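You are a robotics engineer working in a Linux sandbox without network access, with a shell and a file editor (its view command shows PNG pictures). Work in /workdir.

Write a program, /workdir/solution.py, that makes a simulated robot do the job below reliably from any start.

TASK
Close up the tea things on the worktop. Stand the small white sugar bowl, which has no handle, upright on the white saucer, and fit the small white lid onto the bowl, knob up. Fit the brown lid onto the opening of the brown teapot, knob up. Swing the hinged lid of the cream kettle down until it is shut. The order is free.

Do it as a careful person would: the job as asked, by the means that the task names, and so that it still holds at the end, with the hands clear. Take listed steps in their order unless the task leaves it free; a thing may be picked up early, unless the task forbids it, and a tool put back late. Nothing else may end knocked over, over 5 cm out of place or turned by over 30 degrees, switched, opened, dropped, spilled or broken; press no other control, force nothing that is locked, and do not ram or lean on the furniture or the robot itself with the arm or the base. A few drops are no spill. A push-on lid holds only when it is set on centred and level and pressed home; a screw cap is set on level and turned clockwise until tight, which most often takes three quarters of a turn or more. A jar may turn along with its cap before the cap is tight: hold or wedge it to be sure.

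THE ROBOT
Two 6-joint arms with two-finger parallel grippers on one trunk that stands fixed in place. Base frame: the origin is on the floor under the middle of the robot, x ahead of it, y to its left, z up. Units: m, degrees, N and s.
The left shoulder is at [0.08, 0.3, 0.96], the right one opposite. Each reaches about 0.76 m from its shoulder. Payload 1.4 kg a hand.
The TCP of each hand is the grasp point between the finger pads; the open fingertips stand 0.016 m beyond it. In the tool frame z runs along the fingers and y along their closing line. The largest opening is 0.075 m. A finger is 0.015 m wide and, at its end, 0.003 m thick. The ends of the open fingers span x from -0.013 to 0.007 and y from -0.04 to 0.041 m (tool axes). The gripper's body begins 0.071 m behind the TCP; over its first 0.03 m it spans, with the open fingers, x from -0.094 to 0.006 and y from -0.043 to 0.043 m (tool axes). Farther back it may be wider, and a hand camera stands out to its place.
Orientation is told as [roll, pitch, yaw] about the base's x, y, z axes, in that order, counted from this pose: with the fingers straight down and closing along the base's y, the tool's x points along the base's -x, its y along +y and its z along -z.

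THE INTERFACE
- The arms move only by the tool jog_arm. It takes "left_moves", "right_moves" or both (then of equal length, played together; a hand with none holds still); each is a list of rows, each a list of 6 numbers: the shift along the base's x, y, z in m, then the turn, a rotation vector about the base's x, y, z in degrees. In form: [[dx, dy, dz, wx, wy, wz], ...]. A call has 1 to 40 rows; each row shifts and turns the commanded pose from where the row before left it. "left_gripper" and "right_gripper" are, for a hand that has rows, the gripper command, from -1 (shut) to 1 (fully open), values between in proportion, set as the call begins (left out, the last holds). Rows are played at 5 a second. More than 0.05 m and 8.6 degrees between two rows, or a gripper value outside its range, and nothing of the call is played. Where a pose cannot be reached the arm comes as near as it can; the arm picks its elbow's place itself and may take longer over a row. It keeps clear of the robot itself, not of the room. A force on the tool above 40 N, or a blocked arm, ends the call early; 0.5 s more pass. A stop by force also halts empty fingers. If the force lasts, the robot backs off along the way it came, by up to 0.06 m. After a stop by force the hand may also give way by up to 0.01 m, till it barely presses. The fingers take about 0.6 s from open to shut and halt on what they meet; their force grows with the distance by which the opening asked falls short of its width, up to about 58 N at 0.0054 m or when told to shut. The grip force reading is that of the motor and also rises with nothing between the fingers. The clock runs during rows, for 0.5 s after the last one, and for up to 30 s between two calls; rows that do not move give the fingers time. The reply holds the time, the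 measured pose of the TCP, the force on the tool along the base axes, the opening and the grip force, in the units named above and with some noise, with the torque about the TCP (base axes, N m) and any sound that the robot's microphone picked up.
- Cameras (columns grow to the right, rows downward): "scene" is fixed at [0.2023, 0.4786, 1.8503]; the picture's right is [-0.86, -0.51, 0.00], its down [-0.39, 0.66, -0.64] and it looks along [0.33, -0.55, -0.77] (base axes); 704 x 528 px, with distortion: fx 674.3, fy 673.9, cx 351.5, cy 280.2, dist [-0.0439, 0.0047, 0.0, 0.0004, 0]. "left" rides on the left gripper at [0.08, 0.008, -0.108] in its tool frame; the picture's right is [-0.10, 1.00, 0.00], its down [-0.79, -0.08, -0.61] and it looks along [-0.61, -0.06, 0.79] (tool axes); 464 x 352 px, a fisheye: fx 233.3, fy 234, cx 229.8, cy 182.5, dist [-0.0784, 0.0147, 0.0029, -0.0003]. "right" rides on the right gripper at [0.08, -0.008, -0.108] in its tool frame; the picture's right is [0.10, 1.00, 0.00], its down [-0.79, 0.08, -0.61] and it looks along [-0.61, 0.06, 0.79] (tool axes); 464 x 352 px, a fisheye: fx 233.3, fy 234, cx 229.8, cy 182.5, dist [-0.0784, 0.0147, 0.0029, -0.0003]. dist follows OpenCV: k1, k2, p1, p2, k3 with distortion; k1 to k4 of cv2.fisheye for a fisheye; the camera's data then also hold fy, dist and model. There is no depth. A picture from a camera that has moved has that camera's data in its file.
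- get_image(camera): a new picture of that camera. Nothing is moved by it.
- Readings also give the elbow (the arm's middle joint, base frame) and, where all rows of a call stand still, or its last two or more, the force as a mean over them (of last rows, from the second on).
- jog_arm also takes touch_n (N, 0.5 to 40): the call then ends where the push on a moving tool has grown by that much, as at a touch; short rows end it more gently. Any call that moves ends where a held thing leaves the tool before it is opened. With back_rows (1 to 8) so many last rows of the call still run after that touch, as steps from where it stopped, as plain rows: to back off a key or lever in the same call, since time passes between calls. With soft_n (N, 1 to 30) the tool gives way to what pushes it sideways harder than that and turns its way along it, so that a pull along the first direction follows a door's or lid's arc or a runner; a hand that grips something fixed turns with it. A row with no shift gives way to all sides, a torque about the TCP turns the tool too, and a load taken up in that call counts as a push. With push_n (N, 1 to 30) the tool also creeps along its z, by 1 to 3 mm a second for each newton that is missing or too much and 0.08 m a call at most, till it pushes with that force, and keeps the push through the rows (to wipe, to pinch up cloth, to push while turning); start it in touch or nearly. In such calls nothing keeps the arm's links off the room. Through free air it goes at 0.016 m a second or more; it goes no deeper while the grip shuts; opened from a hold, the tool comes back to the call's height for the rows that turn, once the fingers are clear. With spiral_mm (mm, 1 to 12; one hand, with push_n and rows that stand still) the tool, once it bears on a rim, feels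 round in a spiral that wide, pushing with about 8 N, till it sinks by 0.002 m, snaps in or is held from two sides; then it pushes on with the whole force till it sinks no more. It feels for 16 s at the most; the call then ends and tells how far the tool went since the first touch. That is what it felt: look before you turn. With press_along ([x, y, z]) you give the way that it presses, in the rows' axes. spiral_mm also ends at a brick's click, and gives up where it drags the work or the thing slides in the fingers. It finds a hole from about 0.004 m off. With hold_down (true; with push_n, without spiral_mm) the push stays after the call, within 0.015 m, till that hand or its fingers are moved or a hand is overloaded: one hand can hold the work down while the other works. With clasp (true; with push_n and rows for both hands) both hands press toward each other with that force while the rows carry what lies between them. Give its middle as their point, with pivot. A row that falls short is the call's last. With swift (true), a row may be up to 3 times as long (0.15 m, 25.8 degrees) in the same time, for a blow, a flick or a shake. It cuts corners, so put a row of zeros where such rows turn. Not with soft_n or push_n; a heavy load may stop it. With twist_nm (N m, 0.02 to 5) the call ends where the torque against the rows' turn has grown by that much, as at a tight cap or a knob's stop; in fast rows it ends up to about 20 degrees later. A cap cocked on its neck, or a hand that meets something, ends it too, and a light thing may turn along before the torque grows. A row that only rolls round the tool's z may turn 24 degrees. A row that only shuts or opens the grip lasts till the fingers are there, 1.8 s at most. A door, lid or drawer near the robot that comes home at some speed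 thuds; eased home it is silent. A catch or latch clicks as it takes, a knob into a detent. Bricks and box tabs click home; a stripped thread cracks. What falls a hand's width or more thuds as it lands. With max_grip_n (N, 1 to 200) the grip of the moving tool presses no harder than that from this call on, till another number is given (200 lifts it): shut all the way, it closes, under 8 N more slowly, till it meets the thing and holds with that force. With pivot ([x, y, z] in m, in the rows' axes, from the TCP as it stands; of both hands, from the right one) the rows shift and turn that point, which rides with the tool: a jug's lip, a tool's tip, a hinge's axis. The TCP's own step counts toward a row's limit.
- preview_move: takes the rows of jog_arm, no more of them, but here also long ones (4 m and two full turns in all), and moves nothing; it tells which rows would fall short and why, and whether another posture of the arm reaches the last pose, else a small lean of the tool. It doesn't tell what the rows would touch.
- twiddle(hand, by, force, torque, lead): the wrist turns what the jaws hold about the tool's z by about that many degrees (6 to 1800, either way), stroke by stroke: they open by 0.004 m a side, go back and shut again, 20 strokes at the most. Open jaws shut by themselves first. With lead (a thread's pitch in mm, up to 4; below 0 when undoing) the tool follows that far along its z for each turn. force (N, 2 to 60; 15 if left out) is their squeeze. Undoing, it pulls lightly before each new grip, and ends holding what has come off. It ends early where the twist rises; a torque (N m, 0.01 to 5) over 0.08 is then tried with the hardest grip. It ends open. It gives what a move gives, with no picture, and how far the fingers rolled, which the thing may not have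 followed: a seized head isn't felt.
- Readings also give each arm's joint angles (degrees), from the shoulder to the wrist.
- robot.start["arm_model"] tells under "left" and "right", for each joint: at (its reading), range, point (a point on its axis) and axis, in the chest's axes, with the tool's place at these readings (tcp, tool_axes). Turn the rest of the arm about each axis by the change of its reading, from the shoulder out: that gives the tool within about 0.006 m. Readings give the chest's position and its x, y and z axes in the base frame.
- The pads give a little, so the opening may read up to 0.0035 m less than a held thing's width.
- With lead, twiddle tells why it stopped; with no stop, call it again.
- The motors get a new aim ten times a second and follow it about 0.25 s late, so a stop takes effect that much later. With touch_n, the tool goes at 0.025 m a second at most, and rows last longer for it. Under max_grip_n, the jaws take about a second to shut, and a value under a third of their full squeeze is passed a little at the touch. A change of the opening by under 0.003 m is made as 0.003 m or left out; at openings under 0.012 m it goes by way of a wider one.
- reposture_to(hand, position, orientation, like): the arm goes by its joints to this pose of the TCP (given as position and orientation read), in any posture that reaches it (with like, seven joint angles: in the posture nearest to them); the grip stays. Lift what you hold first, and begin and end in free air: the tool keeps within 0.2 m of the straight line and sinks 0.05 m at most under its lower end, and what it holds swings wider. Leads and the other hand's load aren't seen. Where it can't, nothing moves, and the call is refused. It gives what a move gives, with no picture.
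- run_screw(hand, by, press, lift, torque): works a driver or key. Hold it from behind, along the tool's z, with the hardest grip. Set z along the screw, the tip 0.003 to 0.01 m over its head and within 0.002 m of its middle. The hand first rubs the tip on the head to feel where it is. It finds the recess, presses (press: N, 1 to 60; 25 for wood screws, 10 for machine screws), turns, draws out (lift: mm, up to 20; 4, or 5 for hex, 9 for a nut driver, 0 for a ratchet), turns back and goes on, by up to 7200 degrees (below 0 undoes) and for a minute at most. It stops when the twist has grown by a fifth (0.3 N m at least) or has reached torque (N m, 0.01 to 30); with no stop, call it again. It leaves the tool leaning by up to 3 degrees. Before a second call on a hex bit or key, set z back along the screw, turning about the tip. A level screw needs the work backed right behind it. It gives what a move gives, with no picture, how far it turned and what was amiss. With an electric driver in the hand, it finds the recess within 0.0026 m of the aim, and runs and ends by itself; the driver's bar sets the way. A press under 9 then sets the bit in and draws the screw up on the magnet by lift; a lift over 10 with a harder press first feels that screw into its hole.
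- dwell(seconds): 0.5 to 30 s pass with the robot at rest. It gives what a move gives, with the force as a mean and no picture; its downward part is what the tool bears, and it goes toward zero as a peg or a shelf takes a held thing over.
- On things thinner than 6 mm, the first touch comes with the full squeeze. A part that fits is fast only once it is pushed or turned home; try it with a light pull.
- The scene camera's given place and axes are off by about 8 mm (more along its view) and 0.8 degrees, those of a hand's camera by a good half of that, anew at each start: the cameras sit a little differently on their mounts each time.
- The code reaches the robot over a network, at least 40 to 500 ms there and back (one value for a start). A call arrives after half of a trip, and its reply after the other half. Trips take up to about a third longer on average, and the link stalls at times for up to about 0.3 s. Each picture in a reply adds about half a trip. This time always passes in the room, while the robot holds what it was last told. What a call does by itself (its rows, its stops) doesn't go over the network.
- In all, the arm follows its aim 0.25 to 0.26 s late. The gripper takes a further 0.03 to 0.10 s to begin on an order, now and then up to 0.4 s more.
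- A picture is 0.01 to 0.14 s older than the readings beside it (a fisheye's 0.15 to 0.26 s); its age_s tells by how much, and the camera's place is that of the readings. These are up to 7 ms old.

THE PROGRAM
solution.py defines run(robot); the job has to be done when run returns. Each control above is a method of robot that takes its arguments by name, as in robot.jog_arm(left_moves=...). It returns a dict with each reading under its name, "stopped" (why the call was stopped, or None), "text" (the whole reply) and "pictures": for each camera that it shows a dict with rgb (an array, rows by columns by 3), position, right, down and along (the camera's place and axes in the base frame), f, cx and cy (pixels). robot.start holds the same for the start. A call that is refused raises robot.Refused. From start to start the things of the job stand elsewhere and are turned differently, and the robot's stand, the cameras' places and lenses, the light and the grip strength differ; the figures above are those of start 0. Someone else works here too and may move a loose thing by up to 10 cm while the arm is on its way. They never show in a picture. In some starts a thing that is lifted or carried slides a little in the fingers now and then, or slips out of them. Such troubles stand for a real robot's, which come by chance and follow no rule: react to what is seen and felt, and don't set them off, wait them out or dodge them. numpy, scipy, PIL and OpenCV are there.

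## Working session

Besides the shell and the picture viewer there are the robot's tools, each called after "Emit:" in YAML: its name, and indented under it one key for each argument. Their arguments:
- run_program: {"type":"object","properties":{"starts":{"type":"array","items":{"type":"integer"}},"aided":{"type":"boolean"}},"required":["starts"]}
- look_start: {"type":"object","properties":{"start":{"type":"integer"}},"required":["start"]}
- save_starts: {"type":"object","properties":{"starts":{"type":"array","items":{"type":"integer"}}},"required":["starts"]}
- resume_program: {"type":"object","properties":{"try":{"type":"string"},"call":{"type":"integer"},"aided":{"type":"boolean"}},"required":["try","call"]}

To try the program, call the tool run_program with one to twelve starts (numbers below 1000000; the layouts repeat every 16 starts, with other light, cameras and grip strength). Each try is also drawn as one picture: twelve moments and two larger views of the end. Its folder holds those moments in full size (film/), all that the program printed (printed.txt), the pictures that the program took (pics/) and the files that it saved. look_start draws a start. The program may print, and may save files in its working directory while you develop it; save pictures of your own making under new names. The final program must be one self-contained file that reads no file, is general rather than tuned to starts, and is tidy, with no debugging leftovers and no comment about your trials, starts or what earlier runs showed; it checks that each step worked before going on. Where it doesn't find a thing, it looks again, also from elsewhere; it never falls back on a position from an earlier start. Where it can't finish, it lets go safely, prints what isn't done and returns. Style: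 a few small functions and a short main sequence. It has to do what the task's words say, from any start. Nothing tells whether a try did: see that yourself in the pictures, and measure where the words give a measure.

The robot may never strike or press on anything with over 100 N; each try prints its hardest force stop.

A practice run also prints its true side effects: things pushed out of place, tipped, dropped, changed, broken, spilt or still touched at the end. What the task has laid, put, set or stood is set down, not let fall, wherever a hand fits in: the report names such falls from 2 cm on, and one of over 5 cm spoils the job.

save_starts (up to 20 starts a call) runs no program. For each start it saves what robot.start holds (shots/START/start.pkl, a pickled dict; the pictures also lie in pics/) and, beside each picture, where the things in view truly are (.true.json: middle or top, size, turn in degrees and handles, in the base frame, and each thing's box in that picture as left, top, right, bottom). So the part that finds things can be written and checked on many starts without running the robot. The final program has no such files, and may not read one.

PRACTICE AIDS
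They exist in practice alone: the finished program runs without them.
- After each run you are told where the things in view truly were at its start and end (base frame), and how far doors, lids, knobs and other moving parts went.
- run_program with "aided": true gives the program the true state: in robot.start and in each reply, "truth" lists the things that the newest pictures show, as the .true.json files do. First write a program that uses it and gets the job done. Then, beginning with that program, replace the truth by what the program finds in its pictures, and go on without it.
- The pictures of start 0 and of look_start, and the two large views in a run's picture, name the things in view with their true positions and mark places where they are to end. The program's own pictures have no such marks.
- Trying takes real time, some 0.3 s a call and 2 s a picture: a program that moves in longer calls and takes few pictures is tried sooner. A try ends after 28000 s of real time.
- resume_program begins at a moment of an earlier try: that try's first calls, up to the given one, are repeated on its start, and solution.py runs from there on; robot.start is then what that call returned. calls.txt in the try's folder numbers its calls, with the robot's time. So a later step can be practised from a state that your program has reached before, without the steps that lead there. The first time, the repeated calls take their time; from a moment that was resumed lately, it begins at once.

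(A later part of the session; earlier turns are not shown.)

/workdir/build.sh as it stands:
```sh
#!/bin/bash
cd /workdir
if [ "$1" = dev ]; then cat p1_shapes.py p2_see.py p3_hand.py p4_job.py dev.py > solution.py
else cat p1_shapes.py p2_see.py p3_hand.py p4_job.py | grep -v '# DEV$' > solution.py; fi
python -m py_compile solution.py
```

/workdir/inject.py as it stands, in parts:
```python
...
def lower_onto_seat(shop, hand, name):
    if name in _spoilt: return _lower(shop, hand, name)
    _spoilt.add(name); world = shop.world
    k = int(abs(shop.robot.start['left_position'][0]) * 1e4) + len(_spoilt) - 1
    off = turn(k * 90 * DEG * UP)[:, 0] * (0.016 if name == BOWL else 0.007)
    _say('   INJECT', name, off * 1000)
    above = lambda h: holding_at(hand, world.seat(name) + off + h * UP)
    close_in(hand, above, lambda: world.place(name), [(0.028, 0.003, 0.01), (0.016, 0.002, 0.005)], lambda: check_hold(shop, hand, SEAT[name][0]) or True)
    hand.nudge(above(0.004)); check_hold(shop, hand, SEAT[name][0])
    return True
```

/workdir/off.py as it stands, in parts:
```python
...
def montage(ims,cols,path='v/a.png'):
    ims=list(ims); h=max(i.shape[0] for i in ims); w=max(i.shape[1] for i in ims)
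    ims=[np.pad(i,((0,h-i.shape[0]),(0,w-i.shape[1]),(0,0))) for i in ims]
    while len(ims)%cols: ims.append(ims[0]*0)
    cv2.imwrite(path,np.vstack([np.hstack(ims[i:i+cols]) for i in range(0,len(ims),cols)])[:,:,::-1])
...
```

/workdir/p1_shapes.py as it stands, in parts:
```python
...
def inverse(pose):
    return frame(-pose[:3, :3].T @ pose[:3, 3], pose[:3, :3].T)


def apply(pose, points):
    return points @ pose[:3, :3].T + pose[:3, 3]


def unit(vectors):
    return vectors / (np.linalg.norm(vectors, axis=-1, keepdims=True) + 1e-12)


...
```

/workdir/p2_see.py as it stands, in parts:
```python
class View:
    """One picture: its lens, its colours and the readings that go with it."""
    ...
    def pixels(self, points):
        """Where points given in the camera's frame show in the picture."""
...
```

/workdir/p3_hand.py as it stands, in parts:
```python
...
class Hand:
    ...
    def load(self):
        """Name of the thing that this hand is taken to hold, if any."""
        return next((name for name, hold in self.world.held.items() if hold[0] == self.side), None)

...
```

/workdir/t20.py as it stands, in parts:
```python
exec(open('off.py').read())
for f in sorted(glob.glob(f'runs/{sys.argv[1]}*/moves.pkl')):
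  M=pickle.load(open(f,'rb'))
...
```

```bash
cd /workdir && sed -i 's/\btrial\b/guess/g' p2_see.py && ./build.sh && sed -n '1,85p' solution.py && sed -n '/^STILL/,/^def close_in/p' solution.py
```

```text
"""Close up the tea things: bowl on the saucer, both loose lids on, kettle shut.

All the things are turned bodies, so they are found by fitting their outlines to the edges in
the pictures. One Kalman filter holds their places together with the errors of the cameras and
of the arms' joints, so every picture also tells where the fingers truly are.
Units are metres and radians; poses are 4 x 4 matrices.
"""
import itertools

import cv2
import numpy as np
from scipy.spatial.transform import Rotation
from scipy.special import expit

DEG = np.pi / 180
UP = np.array([0.0, 0.0, 1.0])
SIDES = ("left", "right")
BOWL, SAUCER, WHITE_LID = "sugar bowl", "saucer", "white lid"
TEAPOT, BROWN_LID, KETTLE, KETTLE_LID = "teapot", "brown lid", "kettle", "kettle lid"
FINGERS = "fingers"
CLEAREST_FIRST = (SAUCER, BOWL, WHITE_LID, TEAPOT, BROWN_LID, KETTLE, KETTLE_LID)


def millimetres(*numbers, per_point=2):
    return np.reshape(numbers, (-1, per_point)) / 1000


# (radius, height) from the middle of the foot, up the outside and back to the axis.
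PROFILE = {
    KETTLE: millimetres(0, 0, 77, 0, 77, 16, 77.9, 16, 77.7, 30, 74.8, 60, 70.1, 100, 65.1, 148,
                        59.2, 191, 59.1, 195.5, 54.6, 195.7, 70, 40, 0, 40),
    TEAPOT: millimetres(0, 0, 44.9, 0, 47, 4.6, 52, 11.7, 61.3, 28.9, 66.4, 39, 70.2, 58.3, 66.6, 79.7,
                        63.3, 90.3, 58.6, 101.1, 50.6, 107.3, 43.1, 111.6, 41.5, 115.7, 38.7, 116,
                        38.9, 107.4, 60, 60, 0, 10),
    SAUCER: millimetres(0, 0, 36.2, 0, 43.6, 6, 67.2, 13.6, 67, 14.2, 38.1, 4.8, 0, 4.8),
    BOWL: millimetres(0, 0, 27.9, 0, 30.3, 4.5, 38.5, 17, 43.2, 25.5, 44.7, 34.6, 42.7, 44.9,
                      38.6, 57.2, 39.2, 63.7, 38.5, 65.6, 35.6, 65.7, 36, 58.1, 41, 34, 25, 6, 0, 6),
    WHITE_LID: millimetres(0, 0, 31.5, 0, 32.3, 6.7, 38.6, 8.2, 39, 8.9, 38.8, 10.1, 24.7, 15.6,
                           14.9, 17.7, 5.9, 19.4, 5.1, 23.6, 6.2, 25.9, 9.4, 30, 9.2, 33.9, 7.4, 35.7,
                           0, 36.1),
    BROWN_LID: millimetres(0, 0, 36.2, 0, 35.6, 6.6, 42.4, 7.5, 42.6, 8, 42.5, 8.9, 34.8, 13.1,
                           26.3, 17.4, 15.8, 20.2, 6, 22.8, 4.8, 27.6, 6.4, 29.7, 9.4, 33.6, 8.8, 37.1,
                           6.9, 39, 0, 39.4),
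    KETTLE_LID: millimetres(0, -6.9, 52.7, -6.9, 52.8, -3.5, 58.7, -3.5, 57.9, 1.5, 40, 5.7, 0, 9),
}
KNOB_PROFILE = millimetres(0, 7, 5.6, 7, 5.1, 14.3, 7.1, 16.5, 11.2, 19.4, 11.5, 23.7, 9, 26, 0, 27.1)
RADIUS = {name: profile[:, 0].max() for name, profile in PROFILE.items()}
HEIGHT = {name: profile[:, 1].max() for name, profile in PROFILE.items()}
COLOUR = {KETTLE: "cream", TEAPOT: "brown", SAUCER: "white", BOWL: "white", WHITE_LID: "white",
          BROWN_LID: "brown", KETTLE_LID: "dark", FINGERS: "dark"}
# How well an outline of each colour must match before it counts as found.
CONVINCING = {"white": 0.45, "brown": 0.3, "cream": 0.23, "dark": 0.28}
WORKTOP_HEIGHT = 0.91
# The worktop is searched patch by patch, round these points.
WORKTOP_TILES = [(x, y, WORKTOP_HEIGHT)
                 for x in np.arange(0.38, 0.82, 0.13) for y in np.arange(-0.5, 0.35, 0.13)]
# The hinge on the kettle; the cut-off front and the knob on its lid, whose x points to the hinge.
HINGE_RADIUS, HINGE_HEIGHT = 0.0626, 0.199
KETTLE_LID_FRONT, KNOB_FOOT, KNOB_HEIGHT = -0.042, np.array([-0.012, 0, 0]), 0.022
# What each loose thing goes on, and how high its foot then is over that thing's foot.
SEAT = {BROWN_LID: (TEAPOT, 0.1083), BOWL: (SAUCER, 0.005), WHITE_LID: (BOWL, 0.0583)}
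# How far off the middle of its seat it may seem when it sits well.
PLAY = {BROWN_LID: 0.007, BOWL: 0.01, WHITE_LID: 0.007}
# Where it is pinched, as (radius, height), and the point between the pads that goes there.
PINCH = {BROWN_LID: (0, 0.0356), BOWL: (0.0373, 0.055), WHITE_LID: (0, 0.0316)}
PAD = np.array([0, 0, 0.009])
# Weights in newtons, and how far a shoulder sags for each metre of reach.
WEIGHT = {BROWN_LID: 1.0, BOWL: 1.5, WHITE_LID: 0.7}
SAG = 2 * DEG
FULL_OPENING = 0.075
HOVER = 0.035
# With the fingers pitched further forward, the hand's camera would touch the worktop.
FLATTEST = 58 * DEG
# Places of the hands, as (x, y, z, pitch in degrees): out of the way, and to look from.
REST = {"left": (0.24, 0.50, 1.08, 32), "right": (0.30, -0.31, 1.10, 32)}
OVERVIEWS = {"left": [(0.33, 0.20, 1.10, 32), (0.40, 0.16, 1.17, 58), (0.36, 0.30, 1.16, 38)],
             "right": [(0.33, -0.24, 1.10, 32), (0.40, -0.18, 1.17, 58), (0.30, -0.12, 1.16, 38)]}

# Edge of the shut +y finger as its own camera sees it, in the tool frame: from the root along
# the pad to the tip and back along the outside.
FINGER = millimetres(-46, 2, -32, -17.3, 0, 0.6, -4.2, 0.1, 15.7, 6.1, 0.2, 15.7, 7.1, 2.5, 15.1,
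                     7, 7.2, -11, 7, 16, -38, 7, 27, -64, per_point=3)


def turn(vector):
STILL = [[0.0] * 6]


class Setback(Exception):
    """A step did not go as planned."""


class Hand:
    """Moves one arm to true poses, allowing for the errors and the lag of its joints."""

    FRICTION = np.radians([0.2, 0.35, 0.45, 0.35, 0.1, 0.1])
    STIFFNESS = np.array([75, 75, 75, 10, 10, 10])

    def __init__(self, robot, world, side):
        self.robot, self.world, self.side, self.arm = robot, world, side, world.arms[side]
        self.reading, self.heard_click, self.trail = robot.start, False, []
        self.aim, self.goal, self.offsets, self.lag = self.joints, self.pose(), np.zeros(6), np.zeros(6)

    @property
    def joints(self):
        return self.arm.read_joints(self.reading)

    @property
    def opening(self):
        return self.reading[self.side + "_gripper_width"]

    @property
    def load(self):
        """Name of the thing that this hand is taken to hold, if any."""
        return next((name for name, hold in self.world.held.items() if hold[0] == self.side), None)

    def pose(self):
        """Where the tool truly is."""
        return self.world.true_pose(self.side, self.joints, read_pose(self.reading, self.side))

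    def view(self):
        """A picture from the hand's camera, taken once the soft arm has stopped creeping."""
        for _ in range(4):
            before = read_pose(self.reading, self.side)
            self.jog(STILL)
            if np.linalg.norm((read_pose(self.reading, self.side) - before)[:3, 3]) < 5e-4:
                break
        picture = self.robot.get_image(camera=self.side)["pictures"][self.side]
        return View(self.side, picture, self.joints, self.opening)

    def jog(self, rows, **options):
        """Play rows of jog_arm; returns why they were not played to the end, if so."""
        for first in range(0, len(rows), 40):
            try:
                reply = self.robot.jog_arm(**{self.side + "_moves": rows[first:first + 40]}, **options)
                trouble = reply["stopped"] or ("out of reach" in reply["text"] and "out of reach")
                self.reading, self.heard_click = reply, self.heard_click or "click" in reply["text"]
            except self.robot.Refused as refusal:
                trouble = f"refused: {refusal}"
            if trouble:
                self.aim = self.joints
                return trouble
        return None

    def grip(self, opening):
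        self.jog(STILL * 4, **{self.side + "_gripper": 2 * opening / FULL_OPENING - 1})

    def rows_to(self, joints, step):
        """Rows that take the commanded pose in a straight line to that of these joints.

        They start and end gently, since the soft arm would go on moving long after its motors.
        """
        joints = np.clip(joints, self.arm.low + DEG, self.arm.high - DEG)
        start, end = self.arm.pose(self.aim), self.arm.pose(joints)
        shift, turning = (end - start)[:3, 3], turn_between(start, end)
        angle = max(np.linalg.norm(turning), np.abs(joints - self.aim).max())
        time = np.linspace(0, 1, int(1.3 * max(np.linalg.norm(shift), angle / 4) / step) + 2)
        self.aim = joints
        shares = np.diff(3 * time ** 2 - 2 * time ** 3)
        return np.outer(shares, np.r_[shift, np.degrees(turning)]).tolist()

    def lead(self, joints, force):
        """How far the soft joints must be led ahead for the tool to bear an upward force."""
        return force * self.arm.slopes(joints)[:, 2] / self.STIFFNESS

    def move(self, goals, step, lag=None):
        """Go through true poses in straight lines, so far in each row."""
        solutions = [self.arm.stretch(goal) for goal in goals]
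        if any(joints is None for joints in solutions):
            raise Setback("out of reach")
        self.goal, self.offsets = self.arm.pose(solutions[-1]), self.world.offsets(self.side, goals[-1])
        rows, before = [], self.joints + self.offsets
        for joints in solutions:
            friction = self.FRICTION * np.tanh((joints - before) / DEG)
            expected = friction + self.lead(joints, WEIGHT.get(self.load, 0))
            self.lag, before = expected if lag is None else lag, joints
            rows += self.rows_to(joints - self.offsets + self.lag, step)
        if trouble := self.jog(rows + STILL * 3):
            raise Setback(trouble)

    def travel(self, *goals, step=0.025):
        """Move through free air. Where the arm comes to rest tells where it is truly aimed."""
        self.move(goals, step)
        self.aim = self.aim + 0.6 * (self.joints + self.lag - self.aim)

    def nudge(self, goal):
        """A short, slow move that makes up for how far the last one fell short."""
        error = self.arm.pose(self.joints + self.offsets) @ inverse(self.arm.pose(self.joints))
        now = error @ read_pose(self.reading, self.side)
        short = self.arm.step_toward(self.joints, now, self.goal, 0.02)
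        self.move([goal], 0.005, np.clip(self.lag + 0.8 * short, -3 * DEG, 3 * DEG))

    def press_down(self, joints, force):
        """Bear down for a moment from this posture, and come back to it."""
        lead = self.lead(joints, -force)
        shares = np.r_[np.linspace(0, 1, 11), 1, 1, 1, np.linspace(1, 0, 9)]
        if self.jog([row for share in shares for row in self.rows_to(joints + share * lead, 0.043)]):
            self.jog(self.rows_to(joints, 0.01))


class Workplace:
    """The two hands and the cameras, and the ways to look for things with them."""

    def __init__(self, robot):
        self.robot, self.latched = robot, False
        self.world = World({side: Arm(robot.start, side) for side in SIDES})
        self.hands = [Hand(robot, self.world, side) for side in SIDES]

    def look(self, hand=None, target=None):
        """Take a picture with a hand's camera, or with the scene's, and learn from it."""
        if hand:
            view = hand.view()
        else:
            view = View("scene", self.robot.get_image(camera="scene")["pictures"]["scene"])
        self.world.prepare(view)
        view.seen = self.world.observe(view, target)
        return view

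    def sees(self, hand, name):
        return name in self.look(hand, name).seen

    def survey(self):
        """Check on everything from above and through the hands' cameras, and find what is lost."""
        world, views = self.world, [self.look()]
        if not world.known:
            for name in CLEAREST_FIRST[:-1]:
                world.search(views, name)
        for number, witnesses in enumerate((2, 2, 1)):
            for hand in self.hands:
                hand.travel(overview(hand, number))
                views.insert(-1, self.look(hand))
                hand.travel(rest(hand))
            if number == 0:
                world.known &= set().union(*(view.seen for view in views))
            # The kettle's lid is easily mistaken till it has been seen from the higher places.
            for name in CLEAREST_FIRST:
                if name not in world.known and (number or name != KETTLE_LID):
                    world.search(views, name, witnesses)
            if world.known == set(CLEAREST_FIRST):
                break

    def follow(self, hand, name):
        """Look at a thing; if it is not where it was, find it again nearby."""
        if not self.sees(hand, name):
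            nearby = [tile for tile in WORKTOP_TILES if miss(tile, self.world.place(name))[0] < 0.2]
            if not self.world.search([self.look(hand), self.look()], name, places=nearby):
                raise Setback(f"lost sight of the {name}")


def attempt(action, *arguments, **options):
    """Run a part of the job; tells whether it went as planned."""
    try:
        action(*arguments, **options)
    except (Setback, np.linalg.LinAlgError) as reason:
        print(f"Setback in {action.__name__}: {reason}")
        return False
    return True


def rest(hand):
    *place, pitch = REST[hand.side]
    return hand.arm.pointing_at(place, pitch * DEG)


def overview(hand, number=0):
    *place, pitch = OVERVIEWS[hand.side][number]
    return hand.arm.pointing_at(place, pitch * DEG)


def close_in(hand, goal, point, stages, all_well):
```

```bash
cd /workdir && cp solution.py final_v1.py.txt; md5sum solution.py
```

```text
e6eee21ebad901e5b2de672aaf204cd9  solution.py
```

Emit:
run_program:
  starts: [1008,1009,1010,1011,1012,1013,1014,1015]

```text
start 1008: the program ran to its end; ended at 498 s after 258 calls; force stops 0; side effects: none; picture: runs/032_start1008/film.png
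truly, at the start (base frame, m): sugar bowl middle [0.6, 0.063, 0.942], turned -93.0 degrees; saucer middle [0.439, -0.069, 0.919], turned -172.0 degrees; sugar bowl lid middle [0.467, 0.079, 0.928], turned 0.0 degrees; teapot lid middle [0.441, -0.226, 0.93], turned 0.0 degrees; teapot middle [0.62, -0.154, 0.969], turned 90.0 degrees; kettle lid middle [0.749, 0.103, 1.166], turned to 81.8 degrees (shut 0.0, open 82.0); sponge middle [0.528, 0.19, 0.926]; top pantry counter drawer middle [0.625, -0.119, 0.778], slid to 0.0 (shut 0.0, open 0.475); second pantry counter drawer middle [0.625, -0.119, 0.634], slid to 0.0 (shut 0.0, open 0.475)
truly, at the end (base frame, m): sugar bowl middle [0.437, -0.068, 0.947], turned -103.0 degrees; saucer middle [0.439, -0.069, 0.919], turned -172.0 degrees; sugar bowl lid middle [0.436, -0.068, 0.991], turned -16.0 degrees; teapot lid middle [0.623, -0.15, 1.039], turned 3.0 degrees; teapot middle [0.62, -0.153, 0.969], turned 90.0 degrees; kettle lid middle [0.751, 0.053, 1.109], turned to -0.0 degrees (shut 0.0, open 82.0)
truly, parts that move: kettle lid turns from 0 (shut) to 82 (open) degrees: 81.8 at the start, 0 to 81.8 on the way, -0 at the end; top pantry counter drawer slides from 0 (shut) to 475 (open) mm: 0 at the start, 0 to 0 on the way, 0 at the end; second pantry counter drawer slides from 0 (shut) to 475 (open) mm: 0 at the start, 0 to 0 on the way, 0 at the end; kettle switch turns from 0 (shut) to 14 (open) degrees: 0 at the start, 0 to 0 on the way, 0 at the end
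All done.

start 1009: the program ran to its end; ended at 527 s after 305 calls; force stops 0; side effects: none; picture: runs/032_start1009/film.png
truly, at the start (base frame, m): sugar bowl middle [0.55, 0.08, 0.942], turned 90.0 degrees; saucer middle [0.4, -0.098, 0.919], turned -28.0 degrees; sugar bowl lid middle [0.361, 0.118, 0.928], turned 98.0 degrees; teapot lid middle [0.443, -0.309, 0.93], turned 25.0 degrees; teapot middle [0.632, -0.261, 0.969], turned -71.0 degrees; kettle lid middle [0.699, 0.103, 1.166], turned to 81.8 degrees (shut 0.0, open 82.0); top pantry counter drawer middle [0.575, -0.119, 0.778], slid to 0.0 (shut 0.0, open 0.475); sponge middle [0.478, 0.19, 0.926]; mug middle [0.85, -0.182, 0.957], turned 90.0 degrees; kettle middle [0.7, 0.081, 1.008], turned 90.0 degrees; second pantry counter drawer middle [0.575, -0.119, 0.634], slid to 0.0 (shut 0.0, open 0.475)
truly, at the end (base frame, m): sugar bowl middle [0.4, -0.097, 0.947], turned 77.0 degrees; saucer middle [0.4, -0.098, 0.919], turned -29.0 degrees; sugar bowl lid middle [0.4, -0.098, 0.991], turned 76.0 degrees; teapot lid middle [0.633, -0.264, 1.039], turned 26.0 degrees; teapot middle [0.632, -0.261, 0.969], turned -71.0 degrees; kettle lid middle [0.699, 0.054, 1.109], turned to -0.0 degrees (shut 0.0, open 82.0); sponge middle [0.478, 0.19, 0.926]
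truly, parts that move: kettle lid turns from 0 (shut) to 82 (open) degrees: 81.8 at the start, 0 to 81.8 on the way, -0 at the end; top pantry counter drawer slides from 0 (shut) to 475 (open) mm: 0 at the start, 0 to 0 on the way, 0 at the end; second pantry counter drawer slides from 0 (shut) to 475 (open) mm: 0 at the start, 0 to 0 on the way, 0 at the end; kettle switch turns from 0 (shut) to 14 (open) degrees: 0 at the start, 0 to 0 on the way, 0 at the end
Setback in put_on: stopped in row 13 (right hand): the held thing left the tool; the commanded pose is now the measured one
All done.

start 1010: the program ran to its end; ended at 465 s after 250 calls; force stops 0; side effects: none; picture: runs/032_start1010/film.png
truly, at the start (base frame, m): sugar bowl middle [0.562, 0.058, 0.942], turned -3.0 degrees; saucer middle [0.4, -0.072, 0.919], turned -1.0 degrees; sugar bowl lid middle [0.361, 0.067, 0.928], turned -13.0 degrees; teapot lid middle [0.393, -0.251, 0.93], turned -173.0 degrees; teapot middle [0.674, -0.196, 0.969], turned -92.0 degrees; kettle lid middle [0.699, 0.103, 1.166], turned to 81.8 degrees (shut 0.0, open 82.0); sponge middle [0.478, 0.19, 0.926]; top pantry counter drawer middle [0.575, -0.119, 0.778], slid to 0.0 (shut 0.0, open 0.475); mug middle [0.85, -0.182, 0.957], turned 90.0 degrees; kettle middle [0.7, 0.081, 1.008], turned 90.0 degrees; second pantry counter drawer middle [0.575, -0.119, 0.634], slid to 0.0 (shut 0.0, open 0.475)
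truly, at the end (base frame, m): sugar bowl middle [0.4, -0.072, 0.947], turned -15.0 degrees; saucer middle [0.4, -0.072, 0.919], turned -1.0 degrees; sugar bowl lid middle [0.401, -0.072, 0.991], turned -30.0 degrees; teapot lid middle [0.674, -0.198, 1.039], turned -172.0 degrees; teapot middle [0.674, -0.196, 0.969], turned -92.0 degrees; kettle lid middle [0.698, 0.054, 1.109], turned to -0.0 degrees (shut 0.0, open 82.0); sponge middle [0.478, 0.19, 0.926]
truly, parts that move: kettle lid turns from 0 (shut) to 82 (open) degrees: 81.8 at the start, 0 to 81.8 on the way, -0 at the end; top pantry counter drawer slides from 0 (shut) to 475 (open) mm: 0 at the start, 0 to 0 on the way, 0 at the end; second pantry counter drawer slides from 0 (shut) to 475 (open) mm: 0 at the start, 0 to 0 on the way, 0 at the end; kettle switch turns from 0 (shut) to 14 (open) degrees: 0 at the start, 0 to 0 on the way, 0 at the end
All done.

start 1011: the program ran to its end; ended at 565 s after 343 calls; force stops 0; side effects: none; picture: runs/032_start1011/film.png
truly, at the start (base frame, m): sugar bowl middle [0.55, 0.08, 0.942], turned 90.0 degrees; saucer middle [0.401, -0.092, 0.919], turned 114.0 degrees; sugar bowl lid middle [0.371, 0.143, 0.928], turned 105.0 degrees; teapot lid middle [0.386, -0.287, 0.93], turned -63.0 degrees; teapot middle [0.615, -0.253, 0.969], turned 106.0 degrees; kettle lid middle [0.699, 0.103, 1.166], turned to 81.8 degrees (shut 0.0, open 82.0); top pantry counter drawer middle [0.575, -0.119, 0.778], slid to 0.0 (shut 0.0, open 0.475); sponge middle [0.478, 0.19, 0.926]; mug middle [0.85, -0.182, 0.957], turned 90.0 degrees; kettle middle [0.7, 0.081, 1.008], turned 90.0 degrees; second pantry counter drawer middle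 [0.575, -0.119, 0.634], slid to 0.0 (shut 0.0, open 0.475)
truly, at the end (base frame, m): sugar bowl middle [0.402, -0.093, 0.947], turned 60.0 degrees; saucer middle [0.401, -0.092, 0.919], turned 114.0 degrees; sugar bowl lid middle [0.402, -0.092, 0.991], turned 82.0 degrees; teapot lid middle [0.614, -0.25, 1.039], turned -65.0 degrees; teapot middle [0.615, -0.253, 0.969], turned 106.0 degrees; kettle lid middle [0.698, 0.053, 1.109], turned to -0.0 degrees (shut 0.0, open 82.0); sponge middle [0.478, 0.19, 0.926]
truly, parts that move: kettle lid turns from 0 (shut) to 82 (open) degrees: 81.8 at the start, -0 to 81.8 on the way, -0 at the end; top pantry counter drawer slides from 0 (shut) to 475 (open) mm: 0 at the start, 0 to 0 on the way, 0 at the end; second pantry counter drawer slides from 0 (shut) to 475 (open) mm: 0 at the start, 0 to 0 on the way, 0 at the end; kettle switch turns from 0 (shut) to 14 (open) degrees: 0 at the start, 0 to 0 on the way, 0 at the end
Setback in put_on: stopped in row 10 (right hand): the held thing left the tool; the commanded pose is now the measured one
Setback in put_on: stopped in row 14 (left hand): the held thing left the tool; the commanded pose is now the measured one
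All done.

start 1012: the program ran to its end; ended at 482 s after 294 calls; force stops 0; side effects: none; picture: runs/032_start1012/film.png
truly, at the start (base frame, m): sugar bowl middle [0.56, 0.038, 0.942], turned -84.0 degrees; saucer middle [0.394, -0.146, 0.919], turned -150.0 degrees; sugar bowl lid middle [0.365, 0.173, 0.928], turned 99.0 degrees; teapot lid middle [0.449, -0.37, 0.93], turned -126.0 degrees; teapot middle [0.686, -0.235, 0.969], turned 75.0 degrees; kettle lid middle [0.699, 0.103, 1.166], turned to 81.8 degrees (shut 0.0, open 82.0); sponge middle [0.478, 0.19, 0.926]; top pantry counter drawer middle [0.575, -0.119, 0.778], slid to 0.0 (shut 0.0, open 0.475); mug middle [0.85, -0.182, 0.957], turned 90.0 degrees; kettle middle [0.7, 0.081, 1.008], turned 90.0 degrees; second pantry counter drawer middle [0.575, -0.119, 0.634], slid to 0.0 (shut 0.0, open 0.475)
truly, at the end (base frame, m): sugar bowl middle [0.396, -0.147, 0.947], turned -101.0 degrees; saucer middle [0.394, -0.146, 0.919], turned -150.0 degrees; sugar bowl lid middle [0.396, -0.146, 0.991], turned 67.0 degrees; teapot lid middle [0.687, -0.23, 1.039], turned -103.0 degrees; teapot middle [0.687, -0.236, 0.969], turned 75.0 degrees; kettle lid middle [0.698, 0.054, 1.109], turned to -0.0 degrees (shut 0.0, open 82.0); sponge middle [0.478, 0.19, 0.926]
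truly, parts that move: kettle lid turns from 0 (shut) to 82 (open) degrees: 81.8 at the start, 0 to 81.8 on the way, -0 at the end; top pantry counter drawer slides from 0 (shut) to 475 (open) mm: 0 at the start, 0 to 0 on the way, 0 at the end; second pantry counter drawer slides from 0 (shut) to 475 (open) mm: 0 at the start, 0 to 0 on the way, 0 at the end; kettle switch turns from 0 (shut) to 14 (open) degrees: 0 at the start, 0 to 0 on the way, 0 at the end
All done.

start 1013: the program ran to its end; ended at 523 s after 269 calls; force stops 0; side effects: none; picture: runs/032_start1013/film.png
truly, at the start (base frame, m): sugar bowl middle [0.55, -0.02, 0.942], turned 90.0 degrees; saucer middle [0.405, -0.185, 0.919], turned 12.0 degrees; sugar bowl lid middle [0.43, -0.03, 0.928], turned 90.0 degrees; teapot lid middle [0.429, -0.471, 0.93], turned 132.0 degrees; teapot middle [0.657, -0.306, 0.969], turned 139.0 degrees; kettle lid middle [0.699, 0.003, 1.166], turned to 81.8 degrees (shut 0.0, open 82.0); sponge middle [0.478, 0.09, 0.926]
truly, at the end (base frame, m): sugar bowl middle [0.407, -0.184, 0.947], turned 71.0 degrees; saucer middle [0.405, -0.185, 0.919], turned 12.0 degrees; sugar bowl lid middle [0.408, -0.183, 0.991], turned 72.0 degrees; teapot lid middle [0.655, -0.304, 1.039], turned 157.0 degrees; teapot middle [0.657, -0.306, 0.969], turned 140.0 degrees; kettle lid middle [0.702, -0.048, 1.109], turned to -0.0 degrees (shut 0.0, open 82.0); top pantry counter drawer middle [0.575, -0.219, 0.778], slid to 0.0 (shut 0.0, open 0.475)
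truly, parts that move: kettle lid turns from 0 (shut) to 82 (open) degrees: 81.8 at the start, 0 to 81.8 on the way, -0 at the end; top pantry counter drawer slides from 0 (shut) to 475 (open) mm: 0 at the start, 0 to 0 on the way, 0 at the end; kettle switch turns from 0 (shut) to 14 (open) degrees: 0 at the start, 0 to 0 on the way, 0 at the end; second pantry counter drawer slides from 0 (shut) to 475 (open) mm: 0 at the start, 0 to 0 on the way, 0 at the end
All done.

start 1014: the program ran to its end; ended at 448 s after 267 calls; force stops 0; side effects: none; picture: runs/032_start1014/film.png
truly, at the start (base frame, m): sugar bowl middle [0.55, 0.08, 0.942], turned 90.0 degrees; saucer middle [0.42, -0.06, 0.919], turned 90.0 degrees; sugar bowl lid middle [0.406, 0.084, 0.928], turned -87.0 degrees; teapot lid middle [0.405, -0.222, 0.93], turned 170.0 degrees; teapot middle [0.652, -0.227, 0.969], turned 104.0 degrees; kettle lid middle [0.699, 0.103, 1.166], turned to 81.8 degrees (shut 0.0, open 82.0); top pantry counter drawer middle [0.575, -0.119, 0.778], slid to 0.0 (shut 0.0, open 0.475); sponge middle [0.478, 0.19, 0.926]; mug middle [0.85, -0.182, 0.957], turned 90.0 degrees; kettle middle [0.7, 0.081, 1.008], turned 90.0 degrees; second pantry counter drawer middle [0.575, -0.119, 0.634], slid to 0.0 (shut 0.0, open 0.475)
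truly, at the end (base frame, m): sugar bowl middle [0.42, -0.061, 0.947], turned 77.0 degrees; saucer middle [0.42, -0.06, 0.919], turned 90.0 degrees; sugar bowl lid middle [0.421, -0.061, 0.991], turned -100.0 degrees; teapot lid middle [0.654, -0.225, 1.039], turned 165.0 degrees; teapot middle [0.652, -0.227, 0.969], turned 104.0 degrees; kettle lid middle [0.696, 0.055, 1.109], turned to -0.0 degrees (shut 0.0, open 82.0); sponge middle [0.478, 0.19, 0.926]
truly, parts that move: kettle lid turns from 0 (shut) to 82 (open) degrees: 81.8 at the start, 0 to 81.8 on the way, -0 at the end; top pantry counter drawer slides from 0 (shut) to 475 (open) mm: 0 at the start, 0 to 0 on the way, 0 at the end; second pantry counter drawer slides from 0 (shut) to 475 (open) mm: 0 at the start, 0 to 0 on the way, 0 at the end; kettle switch turns from 0 (shut) to 14 (open) degrees: 0 at the start, 0 to 0 on the way, 0 at the end
All done.

start 1015: the program ran to its end; ended at 445 s after 251 calls; force stops 0; side effects: none; picture: runs/032_start1015/film.png
truly, at the start (base frame, m): sugar bowl middle [0.55, 0.08, 0.942], turned 90.0 degrees; saucer middle [0.387, -0.002, 0.919], turned -13.0 degrees; sugar bowl lid middle [0.369, 0.134, 0.928], turned -90.0 degrees; teapot lid middle [0.424, -0.222, 0.93], turned 17.0 degrees; teapot middle [0.59, -0.197, 0.969], turned -94.0 degrees; kettle lid middle [0.699, 0.103, 1.166], turned to 81.8 degrees (shut 0.0, open 82.0); sponge middle [0.478, 0.19, 0.926]; top pantry counter drawer middle [0.575, -0.119, 0.778], slid to 0.0 (shut 0.0, open 0.475); mug middle [0.85, -0.182, 0.957], turned 90.0 degrees; kettle middle [0.7, 0.081, 1.008], turned 90.0 degrees; second pantry counter drawer middle [0.575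, -0.119, 0.634], slid to 0.0 (shut 0.0, open 0.475)
truly, at the end (base frame, m): sugar bowl middle [0.386, -0.003, 0.947], turned 78.0 degrees; saucer middle [0.387, -0.002, 0.919], turned -13.0 degrees; sugar bowl lid middle [0.386, -0.004, 0.991], turned -105.0 degrees; teapot lid middle [0.593, -0.202, 1.039], turned 16.0 degrees; teapot middle [0.59, -0.198, 0.969], turned -94.0 degrees; kettle lid middle [0.698, 0.053, 1.109], turned to -0.0 degrees (shut 0.0, open 82.0); sponge middle [0.478, 0.19, 0.926]
truly, parts that move: kettle lid turns from 0 (shut) to 82 (open) degrees: 81.8 at the start, -0 to 81.8 on the way, -0 at the end; top pantry counter drawer slides from 0 (shut) to 475 (open) mm: 0 at the start, 0 to 0 on the way, 0 at the end; second pantry counter drawer slides from 0 (shut) to 475 (open) mm: 0 at the start, 0 to 0 on the way, 0 at the end; kettle switch turns from 0 (shut) to 14 (open) degrees: 0 at the start, 0 to 0 on the way, 0 at the end
All done.
```

```bash
cd /workdir; ls runs/032_start1008 runs/032_start1008/film; ls runs/032_start1008/pics | tail -8; python -c "
from PIL import Image; import glob
print(Image.open('runs/032_start1008/film.png').size,[Image.open(f).size for f in sorted(glob.glob('runs/032_start1008/film/*.png'))][-3:])"
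```

```text
runs/032_start1008:
calls.txt
film
film.png
pics
printed.txt
solution.py

runs/032_start1008/film:
00_0s.png
01_19s.png
02_45s.png
03_74s.png
04_103s.png
05_134s.png
06_182s.png
07_227s.png
08_267s.png
09_337s.png
10_419s.png
11_498s.png
285_left.json
285_left.png
289_scene.json
289_scene.png
292_left.json
292_left.png
296_right.json
296_right.png
(1280, 1000) [(640, 400), (640, 400), (640, 400)]
```

View /workdir/runs/032_start1011/film.png

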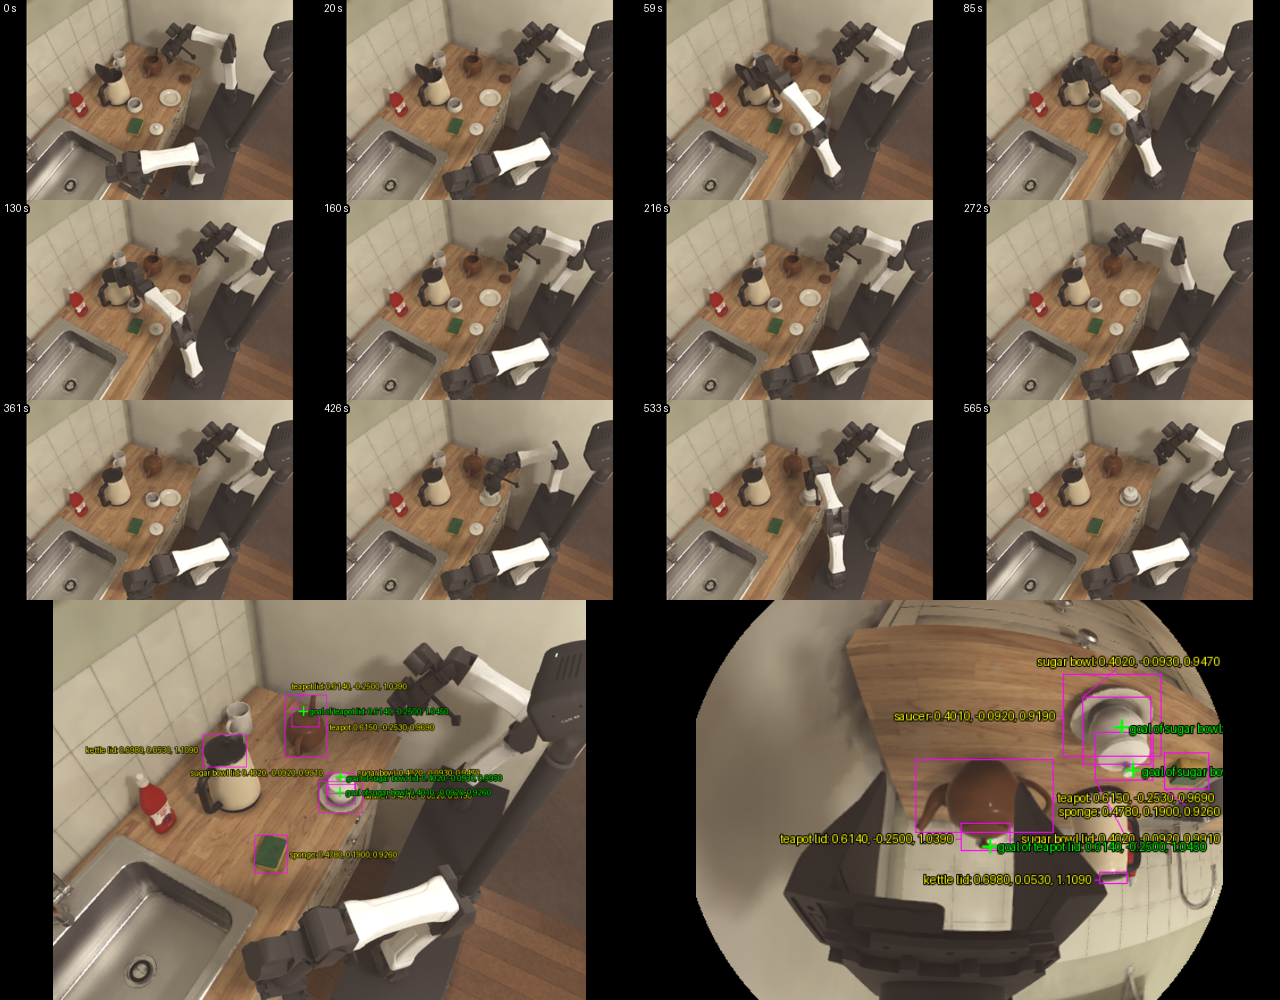

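```bash
cd /workdir && cat > ends.py <<'E'
# ends.py RUNPREFIX : last close picture of teapot and bowl, and the last scene picture, for each run
exec(open('off.py').read())
import os
ims=[]
for r in sorted(glob.glob(f'runs/{sys.argv[1]}*')):
    n=int(r.split('start')[1]); T={}
    for f in glob.glob(f'shots/{n%16}/**/*.true.json',recursive=True)+glob.glob(f'shots/{n%16}/*.true.json'):
        d=json.load(open(f)); d=d if isinstance(d,list) else d.get('things',d)
        T.update({t['name']:t for t in d})
    P=[(f,json.load(open(f))) for f in sorted(glob.glob(r+'/pics/*.json'),key=lambda f:int(os.path.basename(f).split('_')[0])) if 'true' not in f]
    def cut(f,m,p,half,label):
        rgb=cv2.imread(f[:-5]+'.png')[:,:,::-1]; pic=dict(m,rgb=rgb); pic.setdefault('f',m.get('fx')); v=View('scene',pic)
        q=apply(inverse(v.pose),p); c=v.pixels(q); S=150/(half*pic['f']/np.linalg.norm(q))
        im=cv2.warpAffine(rgb,np.array([[S,0,150-S*c[0]],[0,S,120-S*c[1]]]),(300,240),flags=cv2.INTER_CUBIC)
        im=(255*(im/255.)**.75).astype(np.uint8); im=(im if 'scene' in f else im[::-1,::-1]).copy(); cv2.putText(im,label,(4,14),0,.45,(255,255,0),1); return im
    for name,z,side,d in (('teapot',1.03,'right',.225),('saucer',.965,'',.24)):
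        p=np.r_[T[name]['centre'][:2],z]
        def ok(m): g=p-m['position']; return np.linalg.norm(g)<d and unit(g)@m['along']>.75
        f,m=[(f,m) for f,m in P if side in f and 'scene' not in f and ok(m)][-1]
        ims.append(cut(f,m,p,.085,f"{n} {os.path.basename(f)[:-5]}"))
    f,m=[x for x in P if 'scene' in x[0]][-1]
    ims.append(cut(f,m,np.r_[np.mean([T['teapot']['centre'][:2],T['saucer']['centre'][:2],T['kettle lid']['centre'][:2]],0),1.0],.27,f"{n} {os.path.basename(f)[:-5]}"))
montage(ims,6)
E
ls shots/0 shots/0/* | head -20; python ends.py 032
```

```text
shots/0/start.pkl

shots/0:
pics
start.pkl

shots/0/pics:
000_left.json
000_left.png
000_left.true.json
000_right.json
000_right.png
000_right.true.json
000_scene.json
000_scene.png
000_scene.true.json
```

View /workdir/v/a.png

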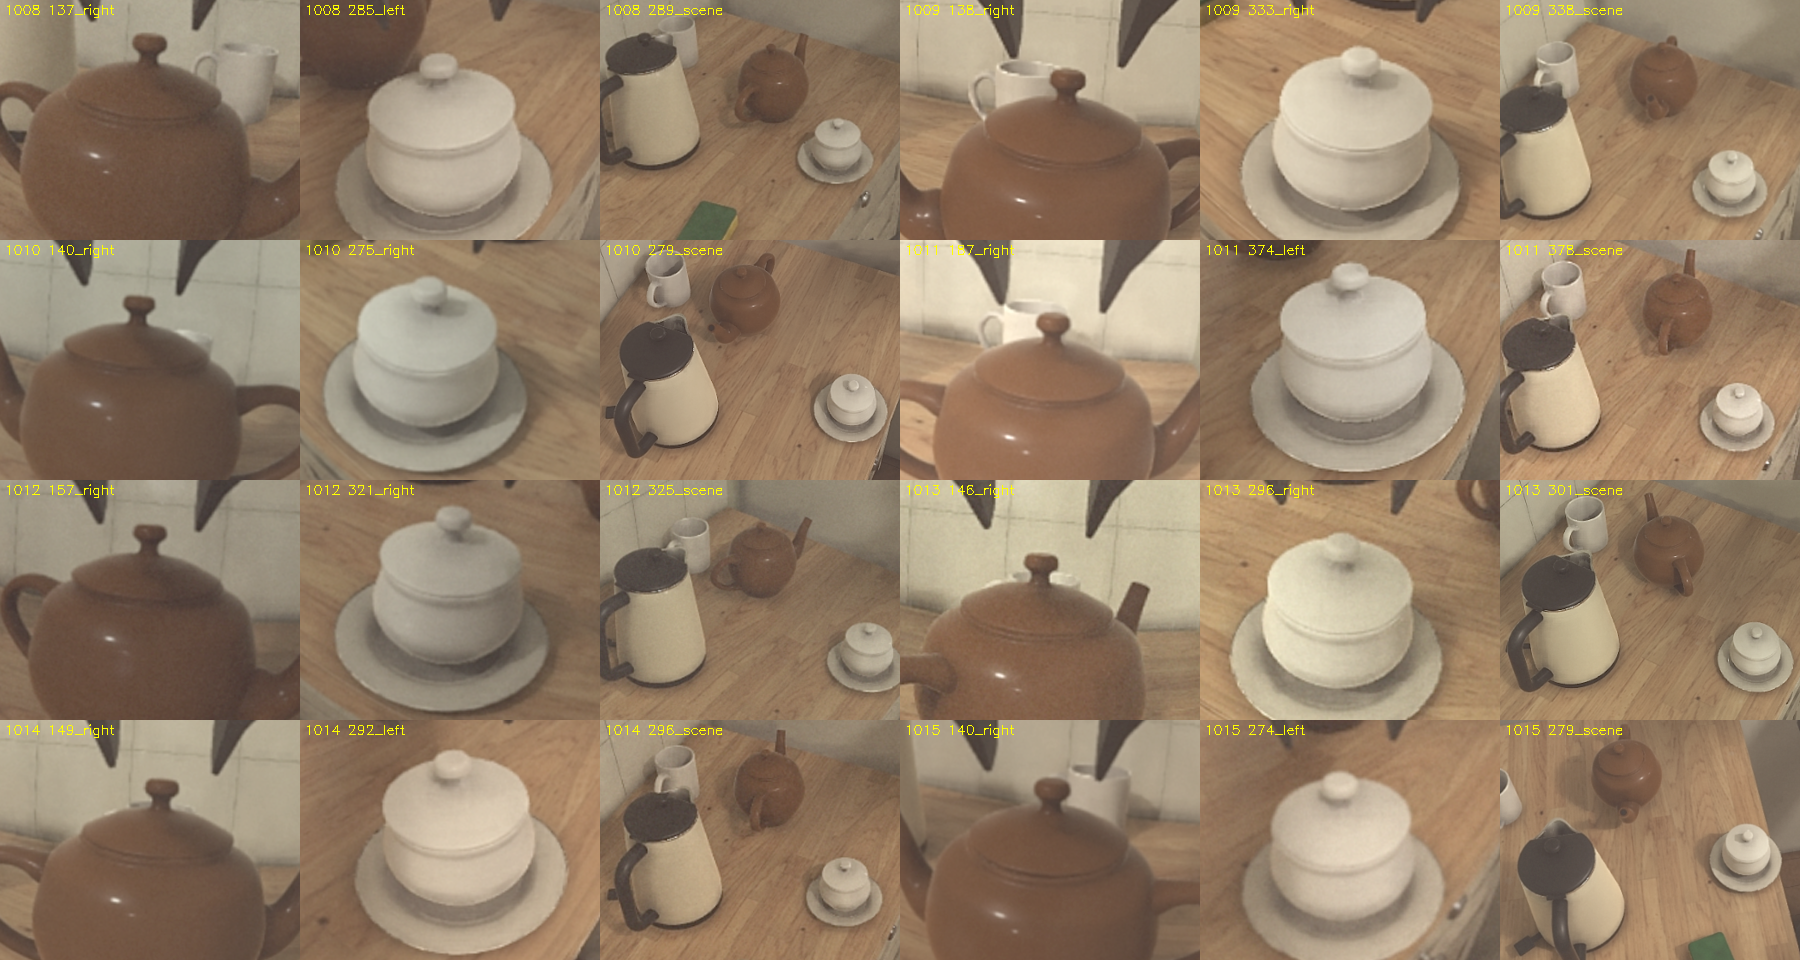

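```bash
cd /workdir; md5sum solution.py
```

```text
e6eee21ebad901e5b2de672aaf204cd9  solution.py
```

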